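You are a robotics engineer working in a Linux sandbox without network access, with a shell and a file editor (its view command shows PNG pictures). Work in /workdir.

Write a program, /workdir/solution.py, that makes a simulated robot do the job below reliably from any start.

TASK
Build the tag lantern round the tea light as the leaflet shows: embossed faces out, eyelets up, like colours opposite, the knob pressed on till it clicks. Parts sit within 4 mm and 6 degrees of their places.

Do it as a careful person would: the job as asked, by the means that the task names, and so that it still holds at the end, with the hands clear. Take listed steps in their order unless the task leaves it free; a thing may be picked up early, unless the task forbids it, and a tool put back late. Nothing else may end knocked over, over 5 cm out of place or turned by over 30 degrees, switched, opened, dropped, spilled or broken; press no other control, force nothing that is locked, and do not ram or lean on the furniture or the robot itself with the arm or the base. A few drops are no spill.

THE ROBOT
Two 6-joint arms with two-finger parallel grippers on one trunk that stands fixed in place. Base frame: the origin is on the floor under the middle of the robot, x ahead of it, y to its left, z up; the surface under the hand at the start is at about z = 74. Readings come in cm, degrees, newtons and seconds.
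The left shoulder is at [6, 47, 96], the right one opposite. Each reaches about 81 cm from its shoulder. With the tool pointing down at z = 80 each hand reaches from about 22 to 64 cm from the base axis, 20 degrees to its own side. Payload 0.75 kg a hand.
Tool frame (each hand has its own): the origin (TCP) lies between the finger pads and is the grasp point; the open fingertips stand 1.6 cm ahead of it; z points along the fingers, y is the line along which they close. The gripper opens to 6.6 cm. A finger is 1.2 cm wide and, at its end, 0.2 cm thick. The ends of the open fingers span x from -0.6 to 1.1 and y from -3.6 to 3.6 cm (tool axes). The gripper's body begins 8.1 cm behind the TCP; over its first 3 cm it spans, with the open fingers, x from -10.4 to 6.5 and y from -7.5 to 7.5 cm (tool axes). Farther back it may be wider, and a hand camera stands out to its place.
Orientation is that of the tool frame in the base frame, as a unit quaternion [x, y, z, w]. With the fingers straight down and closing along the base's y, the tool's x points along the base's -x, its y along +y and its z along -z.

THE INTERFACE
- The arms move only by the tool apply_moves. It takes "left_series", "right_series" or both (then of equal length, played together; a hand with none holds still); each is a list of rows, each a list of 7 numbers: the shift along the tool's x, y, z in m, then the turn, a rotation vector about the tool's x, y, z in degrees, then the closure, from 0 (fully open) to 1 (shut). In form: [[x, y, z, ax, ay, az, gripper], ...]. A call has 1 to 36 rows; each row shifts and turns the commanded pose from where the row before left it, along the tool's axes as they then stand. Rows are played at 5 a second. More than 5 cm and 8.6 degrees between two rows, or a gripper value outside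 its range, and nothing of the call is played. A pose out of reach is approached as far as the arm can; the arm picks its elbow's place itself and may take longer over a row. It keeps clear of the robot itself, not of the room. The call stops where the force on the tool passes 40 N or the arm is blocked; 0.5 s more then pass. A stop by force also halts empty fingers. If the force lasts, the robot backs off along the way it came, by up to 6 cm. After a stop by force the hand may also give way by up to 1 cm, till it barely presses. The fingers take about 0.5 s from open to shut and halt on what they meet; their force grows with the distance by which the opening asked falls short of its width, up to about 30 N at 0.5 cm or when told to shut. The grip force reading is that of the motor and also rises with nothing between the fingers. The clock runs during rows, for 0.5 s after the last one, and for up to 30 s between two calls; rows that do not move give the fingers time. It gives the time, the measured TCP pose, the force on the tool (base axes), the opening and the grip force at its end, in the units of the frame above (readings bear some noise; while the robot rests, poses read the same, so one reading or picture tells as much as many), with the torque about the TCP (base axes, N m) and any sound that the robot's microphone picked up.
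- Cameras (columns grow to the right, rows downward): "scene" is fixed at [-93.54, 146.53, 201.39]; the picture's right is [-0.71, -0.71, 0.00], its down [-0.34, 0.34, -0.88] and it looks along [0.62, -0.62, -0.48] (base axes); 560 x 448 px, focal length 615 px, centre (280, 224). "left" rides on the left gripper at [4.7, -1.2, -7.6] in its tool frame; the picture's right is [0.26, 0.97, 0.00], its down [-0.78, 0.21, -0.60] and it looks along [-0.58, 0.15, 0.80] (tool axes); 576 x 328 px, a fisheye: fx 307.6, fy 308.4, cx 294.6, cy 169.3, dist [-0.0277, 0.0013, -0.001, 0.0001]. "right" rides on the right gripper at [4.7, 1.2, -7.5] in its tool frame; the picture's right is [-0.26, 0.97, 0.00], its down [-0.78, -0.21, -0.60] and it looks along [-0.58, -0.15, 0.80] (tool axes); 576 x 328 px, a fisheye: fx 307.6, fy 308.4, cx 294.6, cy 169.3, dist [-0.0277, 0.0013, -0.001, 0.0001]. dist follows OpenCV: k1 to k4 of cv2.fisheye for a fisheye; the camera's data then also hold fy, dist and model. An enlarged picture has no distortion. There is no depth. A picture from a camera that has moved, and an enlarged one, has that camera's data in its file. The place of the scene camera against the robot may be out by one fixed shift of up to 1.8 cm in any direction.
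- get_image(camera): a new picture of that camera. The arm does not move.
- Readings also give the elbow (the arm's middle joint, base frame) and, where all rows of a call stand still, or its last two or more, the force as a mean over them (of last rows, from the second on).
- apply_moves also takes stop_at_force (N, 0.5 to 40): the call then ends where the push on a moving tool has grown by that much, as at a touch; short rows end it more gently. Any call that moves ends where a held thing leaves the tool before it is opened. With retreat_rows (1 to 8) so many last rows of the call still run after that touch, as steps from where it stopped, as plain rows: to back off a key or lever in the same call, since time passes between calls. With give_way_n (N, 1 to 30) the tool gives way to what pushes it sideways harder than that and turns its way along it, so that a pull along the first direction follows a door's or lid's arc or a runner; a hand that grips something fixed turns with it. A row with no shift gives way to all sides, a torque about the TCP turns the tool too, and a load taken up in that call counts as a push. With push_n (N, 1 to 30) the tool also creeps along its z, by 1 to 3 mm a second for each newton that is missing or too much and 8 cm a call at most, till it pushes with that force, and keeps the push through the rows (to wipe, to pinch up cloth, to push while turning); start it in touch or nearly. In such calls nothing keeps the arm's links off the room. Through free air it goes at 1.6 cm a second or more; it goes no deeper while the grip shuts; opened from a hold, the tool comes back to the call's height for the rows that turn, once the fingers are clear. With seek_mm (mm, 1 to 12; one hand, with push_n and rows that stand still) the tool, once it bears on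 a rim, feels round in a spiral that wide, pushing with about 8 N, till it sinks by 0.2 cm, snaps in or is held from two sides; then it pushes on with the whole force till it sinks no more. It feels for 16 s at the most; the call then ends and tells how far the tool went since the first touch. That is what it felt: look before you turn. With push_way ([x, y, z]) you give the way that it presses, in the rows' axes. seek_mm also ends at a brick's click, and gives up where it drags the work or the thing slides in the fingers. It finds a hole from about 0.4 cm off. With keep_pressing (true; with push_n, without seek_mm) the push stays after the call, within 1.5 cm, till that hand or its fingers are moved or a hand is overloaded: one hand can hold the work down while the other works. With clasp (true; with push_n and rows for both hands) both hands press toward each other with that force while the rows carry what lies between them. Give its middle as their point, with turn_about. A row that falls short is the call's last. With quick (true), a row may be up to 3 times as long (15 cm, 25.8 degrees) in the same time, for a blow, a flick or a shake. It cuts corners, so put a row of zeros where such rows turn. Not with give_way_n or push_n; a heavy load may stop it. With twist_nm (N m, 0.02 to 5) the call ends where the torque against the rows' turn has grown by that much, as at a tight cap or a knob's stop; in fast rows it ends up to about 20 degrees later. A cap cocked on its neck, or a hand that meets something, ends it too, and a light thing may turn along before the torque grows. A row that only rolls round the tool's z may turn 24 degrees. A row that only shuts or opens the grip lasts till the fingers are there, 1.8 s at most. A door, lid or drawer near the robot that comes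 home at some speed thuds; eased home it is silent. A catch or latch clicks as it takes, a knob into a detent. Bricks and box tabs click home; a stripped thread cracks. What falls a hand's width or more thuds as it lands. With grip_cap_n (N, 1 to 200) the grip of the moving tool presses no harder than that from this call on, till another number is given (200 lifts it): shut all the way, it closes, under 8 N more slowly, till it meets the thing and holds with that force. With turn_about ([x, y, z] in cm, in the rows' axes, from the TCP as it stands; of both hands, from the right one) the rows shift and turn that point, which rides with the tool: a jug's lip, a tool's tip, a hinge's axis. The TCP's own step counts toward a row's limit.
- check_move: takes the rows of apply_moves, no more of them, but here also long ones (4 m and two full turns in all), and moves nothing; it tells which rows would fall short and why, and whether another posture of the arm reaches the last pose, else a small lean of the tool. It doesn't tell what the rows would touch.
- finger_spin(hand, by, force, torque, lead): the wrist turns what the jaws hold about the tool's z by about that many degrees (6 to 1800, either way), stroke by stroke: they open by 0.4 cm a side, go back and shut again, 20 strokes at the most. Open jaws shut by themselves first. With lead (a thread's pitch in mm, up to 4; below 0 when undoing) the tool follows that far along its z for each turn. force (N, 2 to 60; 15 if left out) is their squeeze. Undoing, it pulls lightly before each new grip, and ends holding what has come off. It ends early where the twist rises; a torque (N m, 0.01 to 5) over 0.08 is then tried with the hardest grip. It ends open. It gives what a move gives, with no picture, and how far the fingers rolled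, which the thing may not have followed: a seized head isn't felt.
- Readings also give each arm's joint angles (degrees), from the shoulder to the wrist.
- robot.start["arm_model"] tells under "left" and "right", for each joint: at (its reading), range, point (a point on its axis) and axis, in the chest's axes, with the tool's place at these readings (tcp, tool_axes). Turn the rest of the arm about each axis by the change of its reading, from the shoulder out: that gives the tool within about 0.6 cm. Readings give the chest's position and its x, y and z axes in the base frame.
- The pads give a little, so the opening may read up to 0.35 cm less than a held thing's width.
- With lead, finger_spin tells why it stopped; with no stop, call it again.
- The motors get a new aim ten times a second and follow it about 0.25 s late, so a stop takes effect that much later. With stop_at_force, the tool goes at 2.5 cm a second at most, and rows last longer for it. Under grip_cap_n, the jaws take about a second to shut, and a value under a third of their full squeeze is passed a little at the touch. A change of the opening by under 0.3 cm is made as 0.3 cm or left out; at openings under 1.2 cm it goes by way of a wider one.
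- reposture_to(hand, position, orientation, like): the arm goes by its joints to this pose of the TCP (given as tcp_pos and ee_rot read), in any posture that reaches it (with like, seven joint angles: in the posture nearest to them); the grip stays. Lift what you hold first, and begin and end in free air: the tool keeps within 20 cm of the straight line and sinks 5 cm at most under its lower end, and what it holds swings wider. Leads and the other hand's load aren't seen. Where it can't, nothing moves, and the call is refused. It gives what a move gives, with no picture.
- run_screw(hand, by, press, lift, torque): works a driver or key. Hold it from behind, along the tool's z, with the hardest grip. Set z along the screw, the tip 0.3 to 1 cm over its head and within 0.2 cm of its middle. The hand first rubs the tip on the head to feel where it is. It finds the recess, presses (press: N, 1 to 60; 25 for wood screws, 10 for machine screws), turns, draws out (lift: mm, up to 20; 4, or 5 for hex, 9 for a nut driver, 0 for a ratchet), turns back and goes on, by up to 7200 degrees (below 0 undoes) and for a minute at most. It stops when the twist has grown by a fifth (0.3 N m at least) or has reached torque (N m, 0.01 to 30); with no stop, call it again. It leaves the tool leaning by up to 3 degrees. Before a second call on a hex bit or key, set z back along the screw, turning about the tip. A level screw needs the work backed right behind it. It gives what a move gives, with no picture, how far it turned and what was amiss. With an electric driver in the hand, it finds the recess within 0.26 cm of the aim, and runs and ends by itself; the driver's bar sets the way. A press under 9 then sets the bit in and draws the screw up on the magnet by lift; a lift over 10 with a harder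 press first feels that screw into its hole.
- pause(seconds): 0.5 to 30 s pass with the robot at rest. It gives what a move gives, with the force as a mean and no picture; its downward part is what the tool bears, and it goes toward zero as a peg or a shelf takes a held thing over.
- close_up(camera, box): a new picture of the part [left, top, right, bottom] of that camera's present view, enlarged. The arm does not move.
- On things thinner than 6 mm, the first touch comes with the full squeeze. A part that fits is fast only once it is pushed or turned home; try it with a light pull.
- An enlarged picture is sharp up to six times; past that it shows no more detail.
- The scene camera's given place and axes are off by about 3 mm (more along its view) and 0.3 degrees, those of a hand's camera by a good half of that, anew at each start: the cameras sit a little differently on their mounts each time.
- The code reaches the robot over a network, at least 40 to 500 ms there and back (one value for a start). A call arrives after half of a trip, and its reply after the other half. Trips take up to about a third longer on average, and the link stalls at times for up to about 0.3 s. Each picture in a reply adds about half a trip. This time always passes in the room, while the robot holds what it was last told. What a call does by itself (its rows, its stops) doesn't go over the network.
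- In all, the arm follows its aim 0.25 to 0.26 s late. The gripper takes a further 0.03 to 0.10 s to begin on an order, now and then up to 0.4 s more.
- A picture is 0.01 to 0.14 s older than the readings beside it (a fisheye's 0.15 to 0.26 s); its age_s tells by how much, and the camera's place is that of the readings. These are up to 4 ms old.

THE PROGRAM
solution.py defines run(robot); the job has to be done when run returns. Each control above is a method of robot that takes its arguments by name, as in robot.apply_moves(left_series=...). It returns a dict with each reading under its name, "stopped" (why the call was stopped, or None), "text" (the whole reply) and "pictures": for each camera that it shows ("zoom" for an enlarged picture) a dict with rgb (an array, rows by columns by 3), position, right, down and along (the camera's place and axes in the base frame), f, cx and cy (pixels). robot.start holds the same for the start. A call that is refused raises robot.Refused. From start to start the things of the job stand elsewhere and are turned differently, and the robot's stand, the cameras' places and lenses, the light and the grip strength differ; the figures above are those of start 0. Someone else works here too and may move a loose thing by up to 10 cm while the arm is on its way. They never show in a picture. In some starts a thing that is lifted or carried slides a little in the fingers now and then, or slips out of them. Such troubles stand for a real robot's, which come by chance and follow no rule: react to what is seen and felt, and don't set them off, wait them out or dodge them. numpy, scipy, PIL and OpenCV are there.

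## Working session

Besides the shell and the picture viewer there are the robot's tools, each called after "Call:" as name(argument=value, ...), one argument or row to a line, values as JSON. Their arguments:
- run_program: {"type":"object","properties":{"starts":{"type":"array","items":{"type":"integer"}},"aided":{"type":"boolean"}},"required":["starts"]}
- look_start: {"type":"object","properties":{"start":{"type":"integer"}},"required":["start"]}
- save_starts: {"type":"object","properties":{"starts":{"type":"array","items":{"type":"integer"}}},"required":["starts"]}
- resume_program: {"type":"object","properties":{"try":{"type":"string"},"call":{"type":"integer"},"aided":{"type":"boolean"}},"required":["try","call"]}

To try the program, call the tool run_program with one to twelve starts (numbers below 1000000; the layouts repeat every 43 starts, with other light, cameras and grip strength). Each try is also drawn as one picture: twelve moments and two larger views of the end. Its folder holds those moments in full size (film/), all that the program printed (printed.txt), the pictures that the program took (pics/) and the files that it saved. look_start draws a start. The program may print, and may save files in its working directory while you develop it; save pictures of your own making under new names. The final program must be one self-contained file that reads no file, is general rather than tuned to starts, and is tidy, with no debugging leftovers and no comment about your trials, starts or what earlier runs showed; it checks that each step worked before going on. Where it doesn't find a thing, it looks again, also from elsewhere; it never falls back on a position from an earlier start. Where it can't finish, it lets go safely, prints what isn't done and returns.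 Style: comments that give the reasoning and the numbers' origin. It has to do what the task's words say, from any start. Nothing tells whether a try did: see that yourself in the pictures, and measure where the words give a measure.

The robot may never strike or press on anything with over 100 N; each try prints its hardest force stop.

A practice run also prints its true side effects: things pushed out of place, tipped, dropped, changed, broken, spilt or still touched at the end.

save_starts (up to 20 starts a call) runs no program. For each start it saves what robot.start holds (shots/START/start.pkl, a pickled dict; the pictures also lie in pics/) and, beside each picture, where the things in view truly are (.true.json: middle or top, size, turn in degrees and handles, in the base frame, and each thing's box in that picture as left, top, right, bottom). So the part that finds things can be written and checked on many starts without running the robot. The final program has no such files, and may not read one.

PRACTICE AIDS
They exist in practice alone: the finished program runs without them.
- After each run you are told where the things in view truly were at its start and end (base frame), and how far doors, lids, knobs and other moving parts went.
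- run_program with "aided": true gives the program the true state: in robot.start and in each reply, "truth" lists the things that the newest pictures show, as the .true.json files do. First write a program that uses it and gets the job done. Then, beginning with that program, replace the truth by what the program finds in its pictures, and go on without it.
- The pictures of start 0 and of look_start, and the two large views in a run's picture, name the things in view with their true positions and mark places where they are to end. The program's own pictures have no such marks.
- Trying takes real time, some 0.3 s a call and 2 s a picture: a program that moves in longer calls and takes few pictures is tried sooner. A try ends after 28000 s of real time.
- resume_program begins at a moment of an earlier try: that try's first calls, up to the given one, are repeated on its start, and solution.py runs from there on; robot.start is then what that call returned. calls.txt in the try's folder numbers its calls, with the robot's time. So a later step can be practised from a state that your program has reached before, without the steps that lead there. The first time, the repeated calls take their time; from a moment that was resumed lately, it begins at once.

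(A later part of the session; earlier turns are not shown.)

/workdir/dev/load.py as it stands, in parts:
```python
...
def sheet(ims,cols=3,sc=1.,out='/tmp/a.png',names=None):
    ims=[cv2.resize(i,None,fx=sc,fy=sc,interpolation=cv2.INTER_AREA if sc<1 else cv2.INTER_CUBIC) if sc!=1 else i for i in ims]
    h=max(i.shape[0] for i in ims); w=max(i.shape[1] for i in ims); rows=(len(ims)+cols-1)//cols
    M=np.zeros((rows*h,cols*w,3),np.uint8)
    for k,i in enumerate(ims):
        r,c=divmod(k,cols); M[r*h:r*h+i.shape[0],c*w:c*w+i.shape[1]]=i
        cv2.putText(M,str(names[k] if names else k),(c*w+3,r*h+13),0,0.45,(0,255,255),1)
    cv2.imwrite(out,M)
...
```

```bash
cd /workdir; cat src/p30_vision.py
```

```text
# ======================================================================================
# Vision: poses are found by laying the shapes' edges on the edges in the pictures.
# ======================================================================================

class Body:
    """A frame with an uncertain pose against its parent (the base if there is none).

    `doubt` is the spread of that pose along and about its own axes."""

    def __init__(self, T, shape=None, parent=None, doubt=(0,) * 6, name=""):
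        self.T, self.shape, self.parent, self.name = T, shape, parent, name
        self.doubt = np.array(doubt, float)

    @property
    def world(self):
        return self.T if self.parent is None else self.parent.world @ self.T

    @property
    def at(self):
        return self.world[:3, 3]

    def rides_on(self, other):
        return self is other or (self.parent is not None and self.parent.rides_on(other))


class View:
    """A picture, the camera that took it, and the bodies that may stand in its way."""

    def __init__(self, picture, camera, blockers=(), gain=1.0):
        self.lens = {key: value for key, value in picture.items() if key != "rgb"}
        self.rgb = picture["rgb"].astype(np.float32) * np.float32(gain)
        self.soft = cv2.GaussianBlur(self.rgb, (0, 0), 0.9)
        self.camera, self.blockers = camera, list(blockers)
        self.size = np.array(self.rgb.shape[1::-1])

    def project(self, points):
        return project(self.lens, apply(inverse(self.camera.world), points))

    def rays(self, pixels):
        """Unit directions, in the base's axes, of what shows at these pixels."""
        lens = self.lens
        flat = (np.asarray(pixels, float) - [lens["cx"], lens["cy"]]) / [lens["f"], lens.get("fy", lens["f"])]
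        depth = np.ones(flat.shape[:-1])
        if "dist" in lens:
            bent = np.maximum(np.linalg.norm(flat, axis=-1), 1e-9)
            angle = bent
            for _ in range(4):
                angle = bent / fisheye_factor(lens, angle)
            depth = bent / np.tan(angle)
        return unit(np.concatenate([flat, depth[..., None]], -1)) @ self.camera.world[:3, :3].T

    def on_plane(self, pixels, z):
        rays, eye = self.rays(pixels), self.camera.at
        return eye + rays * ((z - eye[2]) / np.minimum(rays[..., 2:], -1e-6))

    def sees(self, points, bodies=(), border=3):
        eye = self.camera.world
        pixels = self.project(points)
        seen = ((pixels > border) & (pixels < self.size - border)).all(1) & ((points - eye[:3, 3]) @ eye[:3, 2] > 1)
        blockers = [(body.shape, body.world) for body in dict.fromkeys([*bodies, *self.blockers])]
        seen[seen] = in_sight(eye[:3, 3], points[seen], blockers)
        return seen

    def colours(self, pixels):
        grid = (np.asarray(pixels) - 0.5).astype(np.float32)
        flat = grid.reshape(len(grid), -1, 2)
        taken = cv2.remap(self.soft, flat[..., 0], flat[..., 1], cv2.INTER_LINEAR, borderMode=cv2.BORDER_REPLICATE)
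        return taken.reshape(grid.shape[:-1] + (3,))


def in_sight(eye, points, blockers):
    """Which of the points the eye sees past the blockers, given as (shape, pose)."""
    seen = np.ones(len(points), bool)
    for shape, T in blockers:
        back = inverse(T)
        seen[seen] = ~shape.hides(apply(back, eye), apply(back, points[seen]))
    return seen


def fisheye_factor(lens, angle):
    return 1 + sum(k * angle ** (2 * i + 2) for i, k in enumerate(lens["dist"]))


def project(lens, points):
    """Pixels of points that are given in the camera's axes."""
    if "dist" in lens:
        radius = np.maximum(np.linalg.norm(points[..., :2], axis=-1), 1e-9)
        angle = np.arctan2(radius, points[..., 2])
        scale = angle * fisheye_factor(lens, np.minimum(angle, 1.6)) / radius
    else:
        scale = 1 / np.maximum(points[..., 2], 1e-3)
    return points[..., :2] * scale[..., None] * [lens["f"], lens.get("fy", lens["f"])] + [lens["cx"], lens["cy"]]


class Edges:
    """The edge samples of one body that one view shows, and how they move with the free poses."""

    def __init__(self, view, body, others, free, most=260):
        T, eye = body.world, view.camera.at
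        rows = body.shape.samples
        sight = unit(apply(inverse(T), eye) - rows[:, :3])
        facing = np.c_[(sight * rows[:, 6:9]).sum(1), (sight * rows[:, 9:12]).sum(1)]
        smooth, inner, _, sided = rows[:, 12:].T > 0
        outline = facing.min(1) < 0
        keep = np.where(sided, facing[:, 0], facing.max(1)) > 0
        keep &= (outline | ~smooth) & (np.abs((sight * rows[:, 3:6]).sum(1)) < 0.995)
        keep[keep] = view.sees(apply(T, rows[keep, :3]), others)
        index = np.flatnonzero(keep)
        if len(index) > most:
            index = index[np.linspace(0, len(index) - 1, most).astype(int)]
        rows = rows[index]
        self.view, self.body, self.count = view, body, len(index)
        self.outer = ((outline | sided) & ~inner)[index]
        self.colour = rows[:, 14].astype(int)
        self.points = points = apply(T, rows[:, :3])
        self.pixels = view.project(points)
        slope = np.stack([view.project(points + 0.01 * axis) - self.pixels for axis in np.eye(3)], -1) / 0.01
        self.tangent = unit(np.einsum("nij,nj->ni", slope, rows[:, 3:6] @ T[:3, :3].T))
        normal = self.tangent[:, ::-1] * [1, -1]
        pull = np.einsum("ni,nij->nj", normal, slope)
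        away = (rows[:, 6:9] * ~sided[index, None] + rows[:, 9:12]) @ T[:3, :3].T
        outward = np.where((pull * away).sum(1) < 0, -1, 1)[:, None]
        self.normal, pull = normal * outward, pull * outward
        columns = []
        for node in free:
            W = node.world
            sign = int(body.rides_on(node)) - int(view.camera.rides_on(node))
            columns += [sign * pull @ W[:3, :3], sign * RAD * np.cross(points - W[:3, 3], pull) @ W[:3, :3]]
        self.jacobian = np.hstack(columns) if columns else np.zeros((self.count, 0))

    def scan(self, reach):
        """Edge strength (0 to 1) and colour gradient at each pixel step across the samples."""
        steps = np.arange(-reach - 3, reach + 4)
        across = self.pixels[:, None] + steps[None, :, None] * self.normal[:, None]
        # Averaging along the edge calms the camera's grain and the parts' textures.
        rgb = sum(self.view.colours(across + k * self.tangent[:, None]) for k in (-4, -2, 0, 2, 4)) / 5
        gradient = np.linalg.norm(rgb[:, 4:-2] - rgb[:, 2:-4], axis=-1)
        # A step counts in proportion to the brightness there, so dark parts get their due.
        contrast = gradient / (rgb[:, 3:-3].mean(-1) + 25)
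        strength = contrast ** 2 / (contrast ** 2 + 0.11 ** 2)
        own = np.choose(self.colour[:, None], [test(rgb) for test in self.body.shape.colours])
        inside, outside = own[:, :-6], own[:, 6:]
        fits = np.where(self.outer[:, None], inside * (1 - 0.35 * outside), 0.3 + 0.7 * np.maximum(inside, outside))
        return strength * fits, gradient


class Fit:
    """Moves the free bodies, within their doubt, until the targets' edges lie on the pictures'."""

    def __init__(self, views, targets, free):
        self.views, self.targets, self.free = views, targets, free
        self.start = [node.T for node in free]
        self.spread = np.maximum(np.concatenate([node.doubt for node in free]), 1e-4)
        self.random = np.random.default_rng(0)

    def edges(self):
        found = [Edges(view, body, self.targets, self.free) for view in self.views for body in self.targets]
        return [edges for edges in found if edges.count]

    def offset(self):
        """How far the free bodies have gone from their starts, in units of their doubt."""
        gone = [inverse(start) @ node.T for start, node in zip(self.start, self.free)]
        return np.concatenate([np.r_[T[:3, 3], turn_of(T)] for T in gone]) / self.spread

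    def move(self, step):
        for node, six in zip(self.free, (step * self.spread).reshape(-1, 6)):
            node.T = node.T @ twist(six)

    def search(self, scale=1.0):
        """A random search that narrows round by round; edges are blurred to match its width."""
        groups = self.edges()
        if not groups:
            return self
        J = np.vstack([edges.jacobian for edges in groups]) * self.spread
        reach = int(np.clip(2.8 * scale * np.percentile(np.linalg.norm(J, axis=1), 85), 6, 110))
        strength = np.vstack([edges.scan(reach)[0] for edges in groups]).astype(np.float32)
        rows, gone = np.arange(len(J))[None] * strength.shape[1], self.offset()
        # The few samples that alone tell of some direction count more than the many that say the same.
        weight = np.sqrt((J @ np.linalg.inv(J.T @ J + 4 * np.eye(len(gone))) * J).sum(1) + 1e-9)
        weight = (weight / weight.sum()).astype(np.float32)
        tries = self.random.normal(size=(1500, len(gone))) * scale * 1.2
        tries[0] = 0
        blur = reach / 9
        while True:
            table = cv2.dilate(strength, np.ones((1, 2 * int(blur / 2) + 1), np.uint8))
            table = cv2.GaussianBlur(table, (2 * int(2 * blur) + 1, 1), blur * 0.7)
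            table -= 0.6 * cv2.blur(table, (2 * int(4 * blur) + 1, 1))  # busy texture is no edge
            table[:, [0, -1]] = 0
            moved = tries.astype(np.float32) @ J.T.astype(np.float32)
            taken = table.ravel()[rows + np.clip(moved + (reach + 0.5), 0, 2 * reach).astype(np.int32)]
            worth = taken @ weight - 0.0015 * ((tries + gone) ** 2).sum(1)
            best = tries[np.argsort(-worth)[:40]]
            if blur < 1.3:
                break
            # New tries scatter round the best ones by about the blur, in every direction that shows.
            scatter = np.linalg.inv(J.T @ J / len(J) / (0.6 * blur) ** 2 + np.eye(len(gone)) / (0.5 * scale) ** 2)
            noise = self.random.normal(size=(760, len(gone))) @ np.linalg.cholesky(scatter).T
            tries = np.vstack([best, best[(self.random.random(760) ** 2 * 40).astype(int)] + noise])
            blur *= 0.68
        self.move(best[0])
        return self

    def polish(self, reaches=(6, 4, 3)):
        """Robust least squares on the nearest strong edge of each sample."""
        self.sigma = self.spread.copy()
        for reach in reaches:
            groups = self.edges()
            if not groups:
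                break
            J = np.vstack([edges.jacobian for edges in groups]) * self.spread
            miss, weight = (np.concatenate(part) for part in zip(*(nearest_edge(edges, reach) for edges in groups)))
            step, gone = np.zeros(J.shape[1]), self.offset()
            for _ in range(5):
                # Neighbouring samples err alike, so each counts as if it were good to 2 pixels only.
                w = weight / (1 + ((miss - J @ step) / (0.25 * reach)) ** 2) / 2.0 ** 2
                information = J.T @ (J * w[:, None]) + np.eye(len(step))
                step = np.linalg.solve(information, J.T @ (w * miss) - gone)
            self.move(step)
            self.sigma = np.sqrt(np.diag(np.linalg.inv(information))) * self.spread
        return self

    def run(self):
        return self.search(1.0).search(0.3).polish()

    def support(self, body=None):
        """The share of the samples in sight that lie on an edge, and how many are in sight."""
        groups = [edges for edges in self.edges() if body in (None, edges.body)]
        if not groups:
            return 0.0, 0
        miss, weight = (np.concatenate(part) for part in zip(*(nearest_edge(edges, 3) for edges in groups)))
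        return float(np.mean(ramp(weight, 0.1, 0.4) * (np.abs(miss) < 1.6))), len(miss)


def nearest_edge(edges, reach):
    """For each sample: how many pixels outward the best edge lies, and how strong it is."""
    strength, gradient = edges.scan(reach + 1)
    before, here, after = gradient[:, :-2], gradient[:, 1:-1], gradient[:, 2:]
    steps = np.arange(-reach, reach + 1)
    worth = strength[:, 1:-1] * ((here >= before) & (here > after)) * np.exp(-0.5 * (steps / reach) ** 2)
    row, best = np.arange(len(worth)), worth.argmax(1)
    a, b, c = before[row, best], here[row, best], after[row, best]
    return steps[best] + np.clip(0.5 * (a - c) / np.minimum(a - 2 * b + c, -1e-6), -0.5, 0.5), worth[row, best]
```

```bash
cd /workdir; cat src/p40_arm.py src/p50_cell.py
```

```text
# ======================================================================================
# The arms.
# ======================================================================================

class Kinematics:
    """The six real joints of robot.start["arm_model"] (its third one is a dummy)."""

    JOINTS = [0, 1, 3, 4, 5, 6]

    def __init__(self, model, chest):
        self.home = np.array(model["at"])[self.JOINTS]
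        self.limits = np.array(model["range"])[self.JOINTS]
        self.points = apply(chest, np.array(model["point"])[self.JOINTS])
        self.axes = unit(np.array(model["axis"])[self.JOINTS]) @ chest[:3, :3].T
        self.tool = chest @ pose(model["tcp"], Rotation.from_matrix(np.array(model["tool_axes"]).T).as_matrix())

    def chain(self, joints):
        """The tool's pose, and a point on each joint's axis with that axis."""
        R, shift = np.eye(3), np.zeros(3)
        points, axes = np.empty((6, 3)), np.empty((6, 3))
        for i, angle in enumerate(joints - self.home):
            points[i], axes[i] = R @ self.points[i] + shift, R @ self.axes[i]
            R = R @ turn(self.axes[i] * angle)
            shift = points[i] - R @ self.points[i]
        return pose(shift, R) @ self.tool, points, axes

    def forward(self, joints):
        return self.chain(joints)[0]

    def posture(self, T):
        """Rough joint angles for a pose, elbow up and wrist bent down; None if out of reach.

        By the arm model both links are 30.3 cm long, the upper one is set off by 11.3
        degrees, and the TCP lies 20 cm beyond the wrist."""
        wrist = T[:3, 3] - 20 * T[:3, 2] - self.points[1]
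        far = np.linalg.norm(wrist)
        if far > 60.5:
            return None
        bend, slope = np.arccos(far / 60.6) / RAD, np.arccos(wrist[2] / far) / RAD
        R = turn([0, -slope - bend, 0]) @ turn([0, 0, -bearing(wrist)]) @ T[:3, :3]
        mirror = np.sign(self.axes[0, 2])  # the left arm counts its rolling joints the other way
        return np.array([mirror * bearing(wrist), slope - bend - 11.3, 2 * bend + 11.3,
                         mirror * bearing(R[:, 2]), tilt_of(R), mirror * bearing([-R[2, 0], R[2, 1]])])

    def solve(self, T, joints):
        """Joint angles for a pose, by damped Newton steps from `joints`; None if out of reach."""
        for _ in range(30):
            now, points, axes = self.chain(joints)
            miss = np.r_[T[:3, 3] - now[:3, 3], cv2.Rodrigues(T[:3, :3] @ now[:3, :3].T)[0].ravel() / RAD]
            if np.abs(miss).max() < 2e-3:
                return joints
            J = np.vstack([RAD * np.cross(axes, now[:3, 3] - points).T, axes.T])
            step = J.T @ np.linalg.solve(J @ J.T + 1e-5 * np.eye(6), miss)
            joints = joints + step * min(1.0, 25 / np.abs(step).max())
        return None


def is_easy(joints):
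    """Inside the joints' ranges, and clear of a straight elbow or wrist, where the arm stalls or swings round."""
    return ((joints > [-170, -100, 24, -125, 14, -168]) & (joints < [170, 67, 165, 125, 122, 168])).all()


# How far a hand may truly be from its readings: at first, and once the offsets are known.
RAW_DOUBT = (1.2, 1.2, 0.8, 3.5, 3.5, 3.0)
HAND_DOUBT = (0.25, 0.25, 0.25, 0.5, 0.5, 0.7)


class Link:
    """The robot and its latest readings."""

    def __init__(self, robot):
        self.robot, self.readings = robot, robot.start

    def call(self, control, **arguments):
        reply = getattr(self.robot, control)(**arguments)
        if "time_s" in reply:
            self.readings = reply
        return reply


class Arm:
    """One arm, with what has been learnt about its errors.

    Three poses are kept apart: the commanded one, the one that the motors read (which
    trails the command by the joints' friction) and the true one (the readings plus fixed
    joint offsets, plus what the latest picture showed beyond them)."""

    def __init__(self, link, side):
        start = link.robot.start
        self.link, self.side = link, side
        chest = pose(start["chest position"], np.array(start["chest axes"]).T)
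        self.kinematics = Kinematics(start["arm_model"][side], chest)
        self.shoulder = self.kinematics.points[1]
        self.command = self.read_pose()
        self.closure = 0.0
        self.offsets = np.zeros(6)
        self.seen_error = np.eye(4)
        self.doubt = RAW_DOUBT
        # Per joint, command minus reading = sag + direction * friction; both are learnt.
        self.lag = np.c_[np.zeros(6), [0.35, 0.65, 0.2, 0.2, 0.1, 0.2]]
        self.lag_doubt = np.array([np.diag([0.2, 0.12]) ** 2] * 6)
        picture = start["pictures"][side]
        self.lens = {key: value for key, value in picture.items() if key != "rgb"}
        self.mount = inverse(self.command) @ camera_pose(picture)
        self.held = None
        self.refresh()

    def refresh(self):
        """New bodies for the hand and its camera; earlier pictures keep theirs."""
        self.hand = Body(self.pose(), make_hand(round(self.reading("opening"), 1)), doubt=self.doubt, name=self.side)
        self.camera = Body(self.mount, parent=self.hand)
        if self.held:
            self.held.parent = self.hand

    def reading(self, name):
        return self.link.readings[f"{self.side}_{name}"]

    def read_pose(self):
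        return pose(self.reading("tcp_pos"), Rotation.from_quat(self.reading("ee_rot")).as_matrix())

    def joints(self):
        """The motors' angles; the pose reading gives them more finely than their own readings."""
        rough = np.array(self.reading("joint angles"))[Kinematics.JOINTS]
        fine = self.kinematics.solve(self.read_pose(), rough)
        return rough if fine is None or np.abs(fine - rough).max() > 3 else fine

    def pose(self, joints=None):
        return self.seen_error @ self.kinematics.forward((self.joints() if joints is None else joints) + self.offsets)

    def posture(self, T):
        """Rough motor angles for a true pose, or None where the arm would move badly."""
        joints = self.kinematics.posture(T)
        return joints - self.offsets if joints is not None and is_easy(joints - self.offsets) else None

    def bodies(self, joints=None, opening=None):
        """The hand, the forearm and what is held, as (shape, pose), here or at other joint angles."""
        T, points, axes = self.kinematics.chain((self.joints() if joints is None else joints) + self.offsets)
        T = self.seen_error @ T
        forearm = pose(points[2], np.c_[np.cross(axes[2], axes[3]), axes[2], axes[3]])
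        hand = self.hand.shape if opening is None else make_hand(opening)
        return [(hand, T), (FOREARM, forearm)] + ([(self.held.shape, T @ self.held.T)] if self.held else [])

    def correct(self, T):
        """A picture has shown that the tool is truly at T."""
        self.seen_error = T @ inverse(self.pose()) @ self.seen_error

    def solve(self, T, near=None):
        near = self.joints() if near is None else near
        joints = self.kinematics.solve(inverse(self.seen_error) @ T, near + self.offsets)
        return None if joints is None else joints - self.offsets

    def rows_through(self, path):
        """Rows that lead the command through these joint angles, one row for each."""
        rows = []
        for joints in path:
            T = self.kinematics.forward(joints)
            step = inverse(self.command) @ T
            parts = int(max(np.linalg.norm(step[:3, 3]) / 4.9, np.linalg.norm(turn_of(step)) / 8.5)) + 1
            spin = turn_of(step) / parts
            for k in range(parts):
                rows.append([*(turn(-k * spin) @ step[:3, 3] / parts / 100), *spin, self.closure])
            self.command = T
        return rows

    def play(self, rows, **options):
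        for first in range(0, len(rows), 36):
            series = [[float(value) for value in row] for row in rows[first:first + 36]]
            reply = self.link.call("apply_moves", **{f"{self.side}_series": series}, **options)
            if reply["stopped"]:
                self.lose_command()
                break
        self.refresh()
        return reply

    def lose_command(self):
        """After a stop or a felt move the command lies somewhere near the reading."""
        self.command = self.read_pose()
        self.lag[:, 0] = 0
        self.lag_doubt[:, 0, 0] += 0.5 ** 2

    def follow(self, path, free=True, **options):
        """Moves through joint angles, each joint's command leading by its friction.

        `free` says that nothing is touched, so the lag at the end tells of the joints alone."""
        first = self.joints()
        before, way, aims = first, np.zeros(6), []
        for joints in path:
            # Under 0.06 degrees (0.5 mm) a joint is better left resting in its dead band.
            step = joints - before
            way = np.where(np.abs(step) > 0.06, np.sign(step), way)
            before = np.where(np.abs(step) > 0.06, joints, before)
            aims.append(joints + self.lag[:, 0] + 0.9 * way * self.lag[:, 1])
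        reply = self.play(self.rows_through(aims + aims[-1:]), **options)
        if free:
            miss = difference(self.pose(), self.pose(path[-1]))
            if reply["stopped"] or np.linalg.norm(miss[:3]) > 2.5 or np.linalg.norm(miss[3:]) > 6:
                self.lose_command()
                raise Trouble(f"the {self.side} arm was held up on its way ({reply['stopped']})")
            self.learn_lag(aims[-1], way, first)
        return reply

    def learn_lag(self, aim, way, first):
        """One Kalman step for each joint that has moved the way it was led."""
        now = self.joints()
        travelled = np.abs(now - first).sum()
        for i, noise in enumerate((0.06, 0.08, 0.08, 0.4, 0.2, 0.4)):
            P = self.lag_doubt[i] + np.diag([1e-3, 1e-4]) * (0.2 + travelled / 5)
            if way[i]:
                h = np.array([1.0, way[i]])
                gain = P @ h / (h @ P @ h + noise ** 2)
                self.lag[i] += gain * (aim[i] - now[i] - h @ self.lag[i])
                self.lag[i, 1] = np.clip(self.lag[i, 1], 0, 1.2)
                P = P - np.outer(gain, h @ P)
            self.lag_doubt[i] = P

    def line(self, *poses, step=2.0, **options):
        """Moves the true tool along straight lines, `step` cm (or thrice as many degrees) a row."""
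        path, joints, here = [], self.joints(), self.pose()
        for T in poses:
            way = difference(T, here)
            count = int(max(np.linalg.norm(way[:3]) / step, np.linalg.norm(way[3:]) / (3 * step))) + 1
            for part in np.arange(1, count + 1) / count:
                joints = self.solve(pose(here[:3, 3] + part * way[:3], turn(part * way[3:]) @ here[:3, :3]), joints)
                if joints is None:
                    raise Trouble(f"the {self.side} arm can't reach {np.round(T[:3, 3])}")
                path.append(joints)
            here = T
        return self.follow(path, **options)

    def settle(self, T, within=0.04, tries=8, point=(0, 0, 0)):
        """Repeats a short move until that point of the tool is `within` so many cm of its aim."""
        for _ in range(tries):
            if np.abs(apply(self.pose(), point) - apply(T, point)).max() < within:
                break
            self.line(T)

    def grip(self, opening, **options):
        """Opens or shuts the fingers to that many cm, and tells what they then read."""
        self.closure = float(np.clip(1 - opening / 6.55, 0, 1))
        self.play([[0] * 6 + [self.closure]] * 2, **options)
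        return self.reading("opening")


class Trouble(Exception):
    """A step can't be done."""


def camera_pose(picture):
    axes = np.array([picture["right"], picture["down"], picture["along"]]).T
    return pose(picture["position"], Rotation.from_matrix(axes).as_matrix())


# ======================================================================================
# The cell: both arms among the things, free paths, and looking.
# ======================================================================================

def strain(joints):
    """0 for an easy posture; about 1 for a stretched elbow or a straight or twisted wrist."""
    return (ramp(joints[2], 50, 24) ** 2 + ramp(joints[4], 35, 14) ** 2 + ramp(joints[4], 105, 122) ** 2
            + 0.5 * (joints[3] / 90) ** 2 + (joints[5] / 165) ** 4)


class Cell:
    def __init__(self, robot):
        self.link = Link(robot)
        self.left, self.right = Arm(self.link, "left"), Arm(self.link, "right")
        self.table = Body(np.eye(4), make_block((15, 100), (-75, 75), (60, TABLE_Z)), name="table")
        self.furniture = [self.table, Body(np.eye(4), make_block((-25, 20), (-65, 65), (60, 86)), name="stand")]
        self.things = []

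    def other(self, arm):
        return self.right if arm is self.left else self.left

    def obstacles(self, arm, ignore=()):
        """All that this arm must keep clear of, as (shape, pose)."""
        standing = [body for body in self.furniture + self.things if body not in ignore and not (
            body.rides_on(self.left.hand) or body.rides_on(self.right.hand))]
        return [(body.shape, body.world) for body in standing]

    def room(self, mine, obstacles, enough=0.0):
        """The least gap between two sets of (shape, pose); it stops short once under `enough`."""
        least = 6.0
        for shape, T in mine:
            for other, U in obstacles:
                least = min(least, gap_between(shape, T, other, U))
                if least < enough:
                    return least
        return least

    def choose(self, arm, options, obstacles, margin=0.35):
        """The best of several plans, each (cost, [(tool pose, opening), ...], whatever else).

        Strained postures and narrow gaps add to the cost."""
        ranked = []
        for cost, stations, *rest in options:
            postures = []
            for T, _ in stations:
                postures.append(arm.posture(T))
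                if postures[-1] is None:
                    break
            else:
                ranked.append((cost + max(map(strain, postures)), postures, stations, rest))
        best, best_cost = None, np.inf
        for cost, postures, stations, rest in sorted(ranked, key=lambda plan: plan[0]):
            if cost >= best_cost:
                break
            least = 6.0
            for joints, (T, opening) in zip(postures, stations):
                if least >= margin:
                    least = min(least, self.room([(make_hand(opening), T), arm.bodies(joints)[1]], obstacles, margin))
            cost += 1.5 * ramp(least, margin + 1.0, margin) ** 2
            if least >= margin and cost < best_cost:
                best, best_cost = ([T for T, _ in stations], *rest), cost
        return best

    def travel(self, arm, T, margin=1.5):
        """Goes to a pose by the joints, over whatever stands between."""
        arm.seen_error = np.eye(4)
        first, last = arm.joints(), arm.posture(T)
        last = None if last is None else arm.solve(T, last)
        if last is None:
            raise Trouble(f"the {arm.side} arm can't reach {np.round(T[:3, 3])}")
        obstacles = self.obstacles(arm) + self.other(arm).bodies()
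        ends = [(arm.pose(joints)[:3, 3], self.room(arm.bodies(joints), obstacles, -9) - 0.15) for joints in (first, last)]

        def is_free(a, b):
            path = pace([a, b])
            for joints in path[len(path) // 2:] + path[:len(path) // 2]:
                mine = arm.bodies(joints)
                # Close to either end the gap may be as narrow as it is there.
                need = min(margin, *(gap + 0.25 * np.linalg.norm(mine[0][1][:3, 3] - at) for at, gap in ends))
                if self.room(mine, obstacles, need) < need:
                    return False
            return True

        if is_free(first, last):
            return arm.follow(pace([first, last]))
        # Turning points are tried round both ends, ever farther off, and mostly with the shoulder drawn back.
        reached, random = ([first], [last]), np.random.default_rng(0)
        for attempt in range(160):
            own, others = reached[attempt % 2], reached[1 - attempt % 2]
            size = min(1 + attempt // 2, 8)
            via = own[0] + 3 * size * np.array([0, -1, 0, 0, 0.7, 0])
            if attempt >= 8:
                via = via + random.normal(size=6) * size * [1.5, 1.5, 2, 1, 2, 1]
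            if is_easy(via) and is_free(own[0], via):
                own.append(via)
                for far in others:
                    if is_free(via, far):
                        route = [own[0], via, far, others[0]]
                        return arm.follow(pace(route[::-1] if attempt % 2 else route))
        raise Trouble(f"the {arm.side} arm has no free way to {np.round(T[:3, 3])}")

    def picture(self, arm, points=None, pad=0.6):
        """An enlarged picture of these points and `pad` cm round them, or the camera's whole view."""
        blockers = [arm.hand, self.other(arm).hand] + self.things
        if points is None:
            return View(self.link.call("get_image", camera=arm.side)["pictures"][arm.side], arm.camera, blockers)
        local = apply(inverse(arm.camera.world), points)
        pixels = project(arm.lens, local)
        pad *= arm.lens["f"] / np.linalg.norm(local, axis=1).min()
        low, high = np.maximum(pixels.min(0) - pad, 0), np.minimum(pixels.max(0) + pad, HAND_PICTURE)
        half = np.minimum(max(48, (high - low).max() / 2), HAND_PICTURE / 2)  # 96 pixels make a sixfold zoom
        middle = np.clip((low + high) / 2, half, HAND_PICTURE - half)
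        box = [int(value) for value in (*(middle - half), *(middle + half))]
        return View(self.link.call("close_up", camera=arm.side, box=box)["pictures"]["zoom"], arm.camera, blockers)

    def viewpoint(self, arm, points, distance, slant, azimuth=None, extra=(), sight=None):
        """A free pose from which the camera sees the points, from about `distance` cm away,
        `slant` degrees off the vertical and, if given, looking toward one of the `azimuth` directions.

        `extra` lists further obstacles; `sight` what may hide the points, if not the obstacles."""
        middle = points.mean(0)
        obstacles = self.obstacles(arm) + list(extra)
        radial = bearing(middle - arm.shoulder)
        ranked = []
        for toward, lean, roll, up, far in itertools.product(
                range(-75, 76, 15), (0, 15, 30, 45, 60), (0, -45, 45, -90, 90), (15, 3), (1, 1.2, 1.45, 1.75)):
            T = tool((0, 0, 0), radial + toward, lean, roll)
            way = T[:3, :3] @ arm.mount[:3, :3] @ [0, -np.sin(up * RAD), np.cos(up * RAD)]
            cost = ((np.arccos(-way[2]) / RAD - slant) / 15) ** 2 + 3 * (far - 1) + abs(roll) / 300 + 0.2 * (up < 10)
            if azimuth is not None:
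                cost += (np.abs(wrap(bearing(way) - np.array(azimuth))).min() / 20) ** 2
            if cost < 6:
                eye = middle - way * distance * far
                T[:3, 3] = eye - T[:3, :3] @ arm.mount[:3, 3]
                joints = arm.posture(T)
                if joints is not None:
                    ranked.append((cost + strain(joints), joints, T, eye))
        best, best_cost = None, np.inf
        for cost, joints, T, eye in sorted(ranked, key=lambda option: option[0]):
            if cost >= best_cost:
                break
            mine = arm.bodies(joints)
            cost += 8 * (1 - in_sight(eye, points, (obstacles if sight is None else sight) + mine).mean())
            if cost < best_cost and self.room(mine, obstacles, 2.5) >= 2.5:
                best, best_cost = T, cost
        if best is None:
            raise Trouble(f"the {arm.side} hand finds no place to look from")
        return best


def pace(route):
    """Joint angles along a route, one set for a row; each leg starts and ends gently."""
    path = []
    for a, b in zip(route, route[1:]):
        # About 3 cm or 7 degrees of the tool's motion make the longest step.
        length = np.abs((b - a) / [3, 3, 4, 7, 7, 7]).max()
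        count = int(1.4 * length) + 2 if length > 0 else 0
        path += [a + (b - a) * (1 - np.cos(np.pi * k / count)) / 2 for k in range(1, count + 1)]
    return path or [route[-1]]


HAND_PICTURE = np.array([576, 328])
```

```bash
cd /workdir; cat dev/load.py dev/exp.py; cat runs/019_start10/solution.py; cat solution.py
```

```text
import glob,pickle,sys,time
for _f in sorted(glob.glob('/workdir/src/p*.py')): exec(compile(open(_f).read(),_f,'exec'))
np.set_printoptions(precision=2,suppress=True,linewidth=170)
def overlay(view,bodies,gamma=.7,hand=False):
    im=(np.clip(view.rgb[:,:,::-1]/255,0,1)**gamma*255).astype('u1').copy()
    for b in bodies:
        e=Edges(view,b,bodies,[],most=600)
        if not e.count: continue
        m,w=nearest_edge(e,3)
        for u,mm,ww in zip(e.pixels,m,w):
            col=(0,255,0) if abs(mm)<1.6 and ww>.25 else (0,0,255)
            cv2.circle(im,(int((u[0]-.5)*16),int((u[1]-.5)*16)),13,col,-1,cv2.LINE_AA,4)
    if hand:
        for b in view.blockers:
            for c in (b.shape.corners[:32],b.shape.corners[32:64]) if len(b.shape.corners)>100 and b.name in('left','right') else ():
                P=apply(b.world,c); H=ConvexHull(c)
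                S=np.vstack([P[s[i]]+np.linspace(0,1,30)[:,None]*(P[s[(i+1)%3]]-P[s[i]]) for s in H.simplices for i in range(3)])
                S=S[(S-view.camera.at)@view.camera.world[:3,2]>.3]
                for u in view.project(S):
                    if abs(u).max()<2000: cv2.circle(im,(int(u[0]),int(u[1])),1,(255,255,0),-1)
    return im
def sheet(ims,cols=3,sc=1.,out='/tmp/a.png',names=None):
    ims=[cv2.resize(i,None,fx=sc,fy=sc,interpolation=cv2.INTER_AREA if sc<1 else cv2.INTER_CUBIC) if sc!=1 else i for i in ims]
    h=max(i.shape[0] for i in ims); w=max(i.shape[1] for i in ims); rows=(len(ims)+cols-1)//cols
    M=np.zeros((rows*h,cols*w,3),np.uint8)
    for k,i in enumerate(ims):
        r,c=divmod(k,cols); M[r*h:r*h+i.shape[0],c*w:c*w+i.shape[1]]=i
        cv2.putText(M,str(names[k] if names else k),(c*w+3,r*h+13),0,0.45,(0,255,255),1)
    cv2.imwrite(out,M)
def campose(p): return pose(p['position'],np.array([p['right'],p['down'],p['along']]).T)
from load import *
LOG=open('log.txt','w')
def log(*a): print(*a,file=LOG,flush=True)
def th(robot,name): return [t for t in robot.start['truth'] if name in t['name']]
def alltruth(start):
    import json
    d={}
    for f in glob.glob(f'/workdir/shots/{start}/pics/*.true.json'):
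        x=json.load(open(f)); x=x if isinstance(x,list) else x.get('things',x)
        for t in x: d[(t['name'],tuple(t['centre']))]=t
    return list(d.values())
def lookpose(arm,c,dist,toward,lean,roll=0,up=16):
    T=tool([0,0,0],toward,lean,roll); M=arm.mount
    d=M[:3,:3]@np.array([0,-np.sin(up*RAD),np.cos(up*RAD)])
    T[:3,3]=np.array(c)-T[:3,:3]@(M[:3,3]+d*dist); return T
def calib(cell,arm,foot):
    c=foot.at; H=bearing(c-arm.shoulder); obs=[]; K=arm.kinematics
    for k,(dist,dh,lean) in enumerate([(30,0,15),(27,20,30),(27,-20,20)]):
        cell.travel(arm,lookpose(arm,c,dist,H+dh,lean),margin=4); h=arm.hand; v=cell.picture(arm,apply(foot.world,FOOT.corners),pad=4)
        f=Fit([v],[foot],[h]).search().run(); obs.append((arm.joints(),h.T))
        arm.offsets=least_squares(lambda x:np.r_[np.concatenate([difference(K.forward(q+x),T)/[.2,.2,.3,.3,.3,.3] for q,T in obs]),x/4],np.zeros(6)).x
    arm.doubt=HAND_DOUBT; arm.refresh()
    log('off',arm.side,arm.offsets,f.support())
park={'left':tool([32,40,105],-20,0),'right':tool([32,-40,105],20,0)}
NSAVE=[0]
def save(name,ims,cols=None,sc=1.):
    NSAVE[0]+=1; sheet(ims,cols or len(ims),sc,out='v%03d_%s.jpg'%(NSAVE[0],name))
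def truth_world(cell,robot):
    """rough bodies from the truth"""
    W={}
    f=th(robot,'foot')[0]; W['foot']=Body(upright(f['centre'][:2]+[76.2],f['yaw']),FOOT,name='foot')
    W['posts']=[Body(upright(t['centre'][:2]+[74.8],t['yaw']),POST,name='post') for t in th(robot,'grooved post')]
    cell.things+=[W['foot']]+W['posts']
    for nm in('tea light','frame','copper','knob','pierced'):
        W[nm]=[]
        for t in th(robot,nm):
            a,b,c=np.array(t['size'])/2
            if nm=='pierced': b,c=c,b
            B=Body(upright(t['centre'],t['yaw']),make_block((-a,a),(-b,b),(-c,c)),name=t['name']); W[nm].append(B); cell.things.append(B)
    return W
def see(cell,arms,targets,free,points,name=None,wide=True):
    V=[]
    for a,P in zip(arms,points): V.append(cell.picture(a,P))
    F=Fit(V,targets,free)
    if wide: F.run()
    else: F.search(.3).polish()
    for a in arms:
        if a.hand in free: a.correct(a.hand.T)
    if name: save(name,[overlay(v,targets) for v in V])
    return F
def post_grasps(post,socket):
    for k,lean,j in itertools.product(range(4),(0,10,20,30,40,50),range(4)):
        G=tool([0,0,POST_LENGTH-3.0],90*k,lean); P=post.world@G; Q=socket@upright((0,0,0),90*j)
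        yield (abs(lean-LEAN)/40,[(P,3.6),(shifted(P,[0,0,6.5]),3.6),(Q@G,3.0),(shifted(Q@G,[0,0,6.5]),3.0)],G,j)
LEAN=20
def pick_post(cell,arm,post,socket):
    (P,H,Q,QH),G,j=cell.choose(arm,post_grasps(post,socket),cell.obstacles(arm,[post]))
    arm.grip(3.6); cell.travel(arm,H); post.doubt=np.array([.3,.3,.1,.7,.7,3])
    top=lambda: apply(post.world,square_stack((.8,5),(.8,13.4)))
    F=see(cell,[arm],[post],[post,arm.hand],[top()]); arm.line(shifted(post.world@G,[0,0,2.5]))
    post.doubt*=.3; F=see(cell,[arm],[post],[post,arm.hand],[top()],'pick'); log('pick',F.support(),post.at,yaw_of(post.T),tilt_of(post.T))
    arm.line(post.world@G); arm.settle(post.world@G,.1); log('grip',arm.grip(0),arm.reading('contact_force'))
    post.T=inverse(G); post.parent=arm.hand; arm.held=post; post.doubt=np.array([.2,.2,.2,1.5,1.5,1.5])
    arm.line(shifted(arm.pose(),[0,0,2.5]),step=.8,free=False); arm.line(shifted(arm.pose(),[0,0,4]))
    return j
CALLS=open('moves.txt','w'); NC=[0]
_call=Link.call
def call(self,control,**kw):
    NC[0]+=1; r=_call(self,control,**kw)
    if 'time_s' in r:
        side='left' if 'left_series' in kw else 'right'
        print(NC[0],control,side,len(kw.get(side+'_series',[])),{k:v for k,v in kw.items() if 'series' not in k},'t',r['time_s'],r[side+'_tcp_pos'],'q',r[side+'_joint angles'],'F',r[side+'_contact_force'],'op',r[side+'_opening'],'STOP '+str(r['stopped']) if r['stopped'] else '',[l for l in r['text'].split('\n') if not l.startswith(('time_s','left_','right_','chest','truth','left joints allow','right joints allow'))],file=CALLS,flush=True)
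    return r
Link.call=call
def in_view(arm,points,border=6):
    local=apply(inverse(arm.camera.world),points); u=project(arm.lens,local)
    return (local[:,2]>1)&((u>border)&(u<HAND_PICTURE-border)).all(1)
def shots(cell,arm,wide,focus):
    V=[]
    for P in (wide,focus):
        P=P[in_view(arm,P)]
        if len(P)>1: V.append(cell.picture(arm,P))
    return V
def measure(cell,arm,base,focus,earlier=(),name=None):
    held=arm.held; other=cell.other(arm); foot=base[0]
    wide=np.vstack([apply(b.world,b.shape.dots) for b in base+[held]])
    own,side=shots(cell,arm,wide,focus),shots(cell,other,wide,focus)
    Fit(side,base,[foot]).search(); Fit(side,base,[other.hand]).run()
    V=own+side+list(earlier)
    if own: Fit(own,[held],[held]).run()
    Fit(V,base+[held],[arm.hand]).search(1.3).search(.4); Fit(V,[held],[held]).search(.7).polish()
    F=Fit(V,base+[held],[held,arm.hand,foot]+list(dict.fromkeys(v.camera.parent for v in side+list(earlier)))).polish((6,4,3,3))
    arm.correct(arm.hand.T); other.correct(other.hand.T)
    if name: save(name,[overlay(v,base+[held]) for v in V])
    return F
def post_grasps(post,socket):
    for k,(lean,d),j in itertools.product(range(4),((10,8.5),(20,6.2),(30,4.7),(40,3.7)),range(4)):
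        G=tool([0,0,d],90*k,lean); P=post.world@G; Q=socket@upright((0,0,0),90*j)
        back=-P[:3,2]*7
        yield (abs(lean-LEAN)/40,[(P,3.4),(shifted(P,back),3.4),(shifted(P,[0,0,4]),1.6),(Q@G,3.0),(shifted(Q@G,[0,0,6.5]),3.0)],G,j)
def pick_post(cell,arm,post,socket):
    (P,H,_,Q,QH),G,j=cell.choose(arm,post_grasps(post,socket),cell.obstacles(arm,[post])); log('G',G[2,3])
    arm.grip(3.4); cell.travel(arm,H); post.doubt=np.array([.3,.3,.1,.7,.7,3])
    top=lambda: (lambda P:P[in_view(arm,P)])(apply(post.world,POST.dots))
    F=see(cell,[arm],[post],[post,arm.hand],[top()]); arm.line(post.world@G@pose([0,0,-3]))
    post.doubt*=.3; F=see(cell,[arm],[post],[post,arm.hand],[top()],'pick'); log('pick',F.support(),post.at,yaw_of(post.T),tilt_of(post.T))
    arm.line(post.world@G); arm.settle(post.world@G,.1); log('grip',arm.grip(0),arm.reading('contact_force'))
    post.T=inverse(G); post.parent=arm.hand; arm.held=post; post.doubt=np.array([.15,.15,.15,1.5,1.5,1.5])
    arm.line(shifted(arm.pose(),[0,0,2.2]),step=.8,free=False); arm.line(shifted(arm.pose(),[0,0,2]))
    return j
import sys; sys.path.insert(0,'/workdir/dev')
from exp import *
def run(robot):
    cell=Cell(robot); L,R=cell.left,cell.right; W=truth_world(cell,robot); foot=W['foot']
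    cell.travel(R,park['right']); calib(cell,L,foot); cell.travel(L,park['left']); calib(cell,R,foot); cell.travel(R,park['right'])
    posts=sorted(W['posts'],key=lambda b:b.at[1]); foot.doubt=np.array([.2,.2,.02,.05,.05,1.5])
    order=sorted(CORNERS,key=lambda c:-np.linalg.norm(apply(foot.world,c)-L.shoulder)); base=[foot]
    for n,(post,corner) in enumerate(zip(posts,order)):
        j=pick_post(cell,L,post,foot.world@pose(corner-[0,0,SOCKET_DEPTH]))
        u=min((np.sign(c) for c in CORNERS),key=lambda c:(foot.world[:3,:3]@c)@(foot.at-L.shoulder)); axis=np.cross(UP,u)
        def goal(h,inset=0,tilt=0):
            return foot.world@pose(corner+u*(.8-inset)+h*UP,turn(axis*tilt))@upright(-u*.8,90*j)@inverse(post.T)
        def state(name,F):
            e=inverse(foot.world)@post.world@upright((0,0,0),-90*j)
            log(n,name,'inset',-(apply(e,u*.8)-corner-u*.8)*[*u[:2],-1],turn_of(e),'sup',np.array(F.support(post)),np.array(F.support(foot)),'foot',foot.at,round(yaw_of(foot.T),1),'F',L.reading('contact_force'),'inhand',post.T[:3,3])
        cell.travel(L,goal(3.5)); L.line(goal(1.0,.25,8))
        pts=apply(foot.world,square_stack((.8,0),(.8,1.5))+corner); H=bearing(L.pose()[:3,2])
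        cell.travel(R,cell.viewpoint(R,pts,20,58,[H+90,H-90],extra=L.bodies(),sight=cell.obstacles(R,[foot])+L.bodies()[:2]))
        focus=lambda:apply(foot.world,square_stack((1.5,0),(1.5,2.5))+corner)
        state('hover',measure(cell,L,base,focus(),name='hover'))
        L.line(goal(.3,.25,8)); L.settle(goal(.3,.25,8),.08,point=post.T[:3,3]); state('low',measure(cell,L,base,focus(),name='low'))
        for k,g in enumerate([(-.25,.25,8),(-.3,-.1,8),(-.6,-.12,5),(-1.1,-.12,1),(-1.9,-.1,0)]):
            L.line(goal(*g),step=.25,free=False); keep=foot.T; e=difference(L.pose(),goal(*g))
            state('s%d'%k,measure(cell,L,base,focus(),name='s%d'%k)); log('   miss',e); 
            if k<4: foot.T=keep
        e=inverse(foot.world)@post.world
        if e[2,3]>-.5: L.line(shifted(L.pose(),[0,0,1]),free=False); log('fail'); break
        L.grip(3.0); post.T=inverse(foot.world)@post.world; post.parent=foot; L.held=None; base.append(post)
        L.line(shifted(L.pose(),[0,0,13.5-(L.pose()[2,3]-post.at[2])])); cell.travel(R,park['right'])
import sys; sys.path.insert(0,'/workdir/dev')
from exp import *
def run(robot):
    cell=Cell(robot); L,R=cell.left,cell.right
    cell.furniture.append(Body(np.eye(4),make_block((25,70),(-55,45),(70,90))))
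    cell.furniture.append(Body(np.eye(4),make_block((63,90),(-30,30),(70,102))))
    out=[]
    def overlook(arm,k):
        s=np.sign(arm.shoulder[1])
        T=[tool((33,s*20,101),0,-15),tool((34,s*42,101),-s*20,-12)][k]
        cell.travel(arm,T); v=cell.picture(arm); out.append((arm.side,k,dict(v.lens,rgb=v.rgb.astype('u1')),arm.joints(),arm.mount,arm.hand.T))
    overlook(L,1); overlook(R,1); overlook(R,0); overlook(L,0)
    pickle.dump((out,L.kinematics.__dict__,R.kinematics.__dict__),open('out.pkl','wb'))
```

```bash
cd /workdir; cat > dev/b1.py <<'E'
from load import *
ims=[];names=[]
for s in (1,5,7,9):
    out,_,_=pickle.load(open(f'/workdir/runs/020_start{s}/out.pkl','rb'))
    for side,k,p,q,m,T in out: ims.append(p['rgb'][::-1,::-1,::-1].copy()); names.append(f'{s} {side}{k}')
sheet(ims,4,.85,names=names)
E
cd dev && python b1.py; cat ../shots/1/pics/000_scene.true.json | head -c 3000
```

```text
{"time_s": 0.0, "things": [{"name": "lantern foot", "centre": [50.5, 1.0, 75.1], "size": [10.0, 10.0, 2.2], "yaw": -37.0, "tilt": 0, "foot_top_z": [74.0, 76.2], "box": [260, 244, 331, 282]}, {"name": "battery tea light", "centre": [51.9, 12.1, 76.3], "size": [3.8, 3.8, 3.6], "yaw": 124.0, "tilt": 19, "foot_top_z": [73.7, 78.9], "box": [248, 267, 271, 290]}, {"name": "grooved post", "centre": [63.2, 34.3, 81.5], "size": [1.6, 1.6, 13.4], "yaw": -96.0, "tilt": 0, "foot_top_z": [74.8, 88.2], "box": [111, 252, 131, 323]}, {"name": "grooved post", "centre": [62.6, 28.4, 81.5], "size": [1.6, 1.6, 13.4], "yaw": -96.0, "tilt": 0, "foot_top_z": [74.8, 88.2], "box": [141, 239, 160, 307]}, {"name": "grooved post", "centre": [62.0, 22.4, 81.5], "size": [1.6, 1.6, 13.4], "yaw": -96.0, "tilt": 0, "foot_top_z": [74.8, 88.2], "box": [169, 225, 185, 293]}, {"name": "grooved post",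 "centre": [61.5, 16.4, 81.5], "size": [1.6, 1.6, 13.4], "yaw": -96.0, "tilt": 0, "foot_top_z": [74.8, 88.2], "box": [191, 211, 207, 280]}, {"name": "pink pierced tag", "centre": [54.0, -23.0, 80.2], "size": [5.4, 10.8, 0.2], "yaw": -90.0, "tilt": 90, "foot_top_z": [74.8, 85.6], "box": [321, 175, 332, 218]}, {"name": "teal pierced tag", "centre": [54.0, -34.0, 80.2], "size": [5.4, 10.8, 0.2], "yaw": -90.0, "tilt": 90, "foot_top_z": [74.8, 85.6], "box": [339, 164, 349, 205]}, {"name": "pink pierced tag", "centre": [60.0, -34.0, 80.2], "size": [5.4, 10.8, 0.2], "yaw": -90.0, "tilt": 90, "foot_top_z": [74.8, 85.6], "box": [315, 161, 326, 209]}, {"name": "teal pierced tag", "centre": [60.0, -23.0, 80.2], "size": [5.4, 10.8, 0.2], "yaw": -90.0, "tilt": 90, "foot_top_z": [74.8, 85.6], "box": [296, 172, 307, 214]}, {"name": "lantern top frame", "centre": [48.7, 34.2, 76.1], "size": [9.0, 9.0, 1.0], "yaw": 45.0, "tilt": 0, "foot_top_z": [75.6, 76.6], "box": [170, 318, 247, 365]}, {"name": "copper roof", "centre": [47.6, -16.9, 77.5], "size": [8.6, 8.6, 5.2], "yaw": -84.0, "tilt": 2, "foot_top_z": [74.7, 80.2], "box": [318, 212, 368, 242]}, {"name": "roof knob", "centre": [47.5, -43.1, 75.1], "size": [2.0, 2.0, 2.2], "yaw": 136.0, "tilt": 0, "foot_top_z": [74.0, 76.2], "box": [377, 197, 385, 206]}, {"name": "lantern tag board", "centre": [50.0, -28.5, 75.5], "size": [26.0, 26.0, 3.0], "yaw": -90.0, "tilt": 0, "foot_top_z": [74.0, 77.0], "box": [275, 197, 422, 250]}]}
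```

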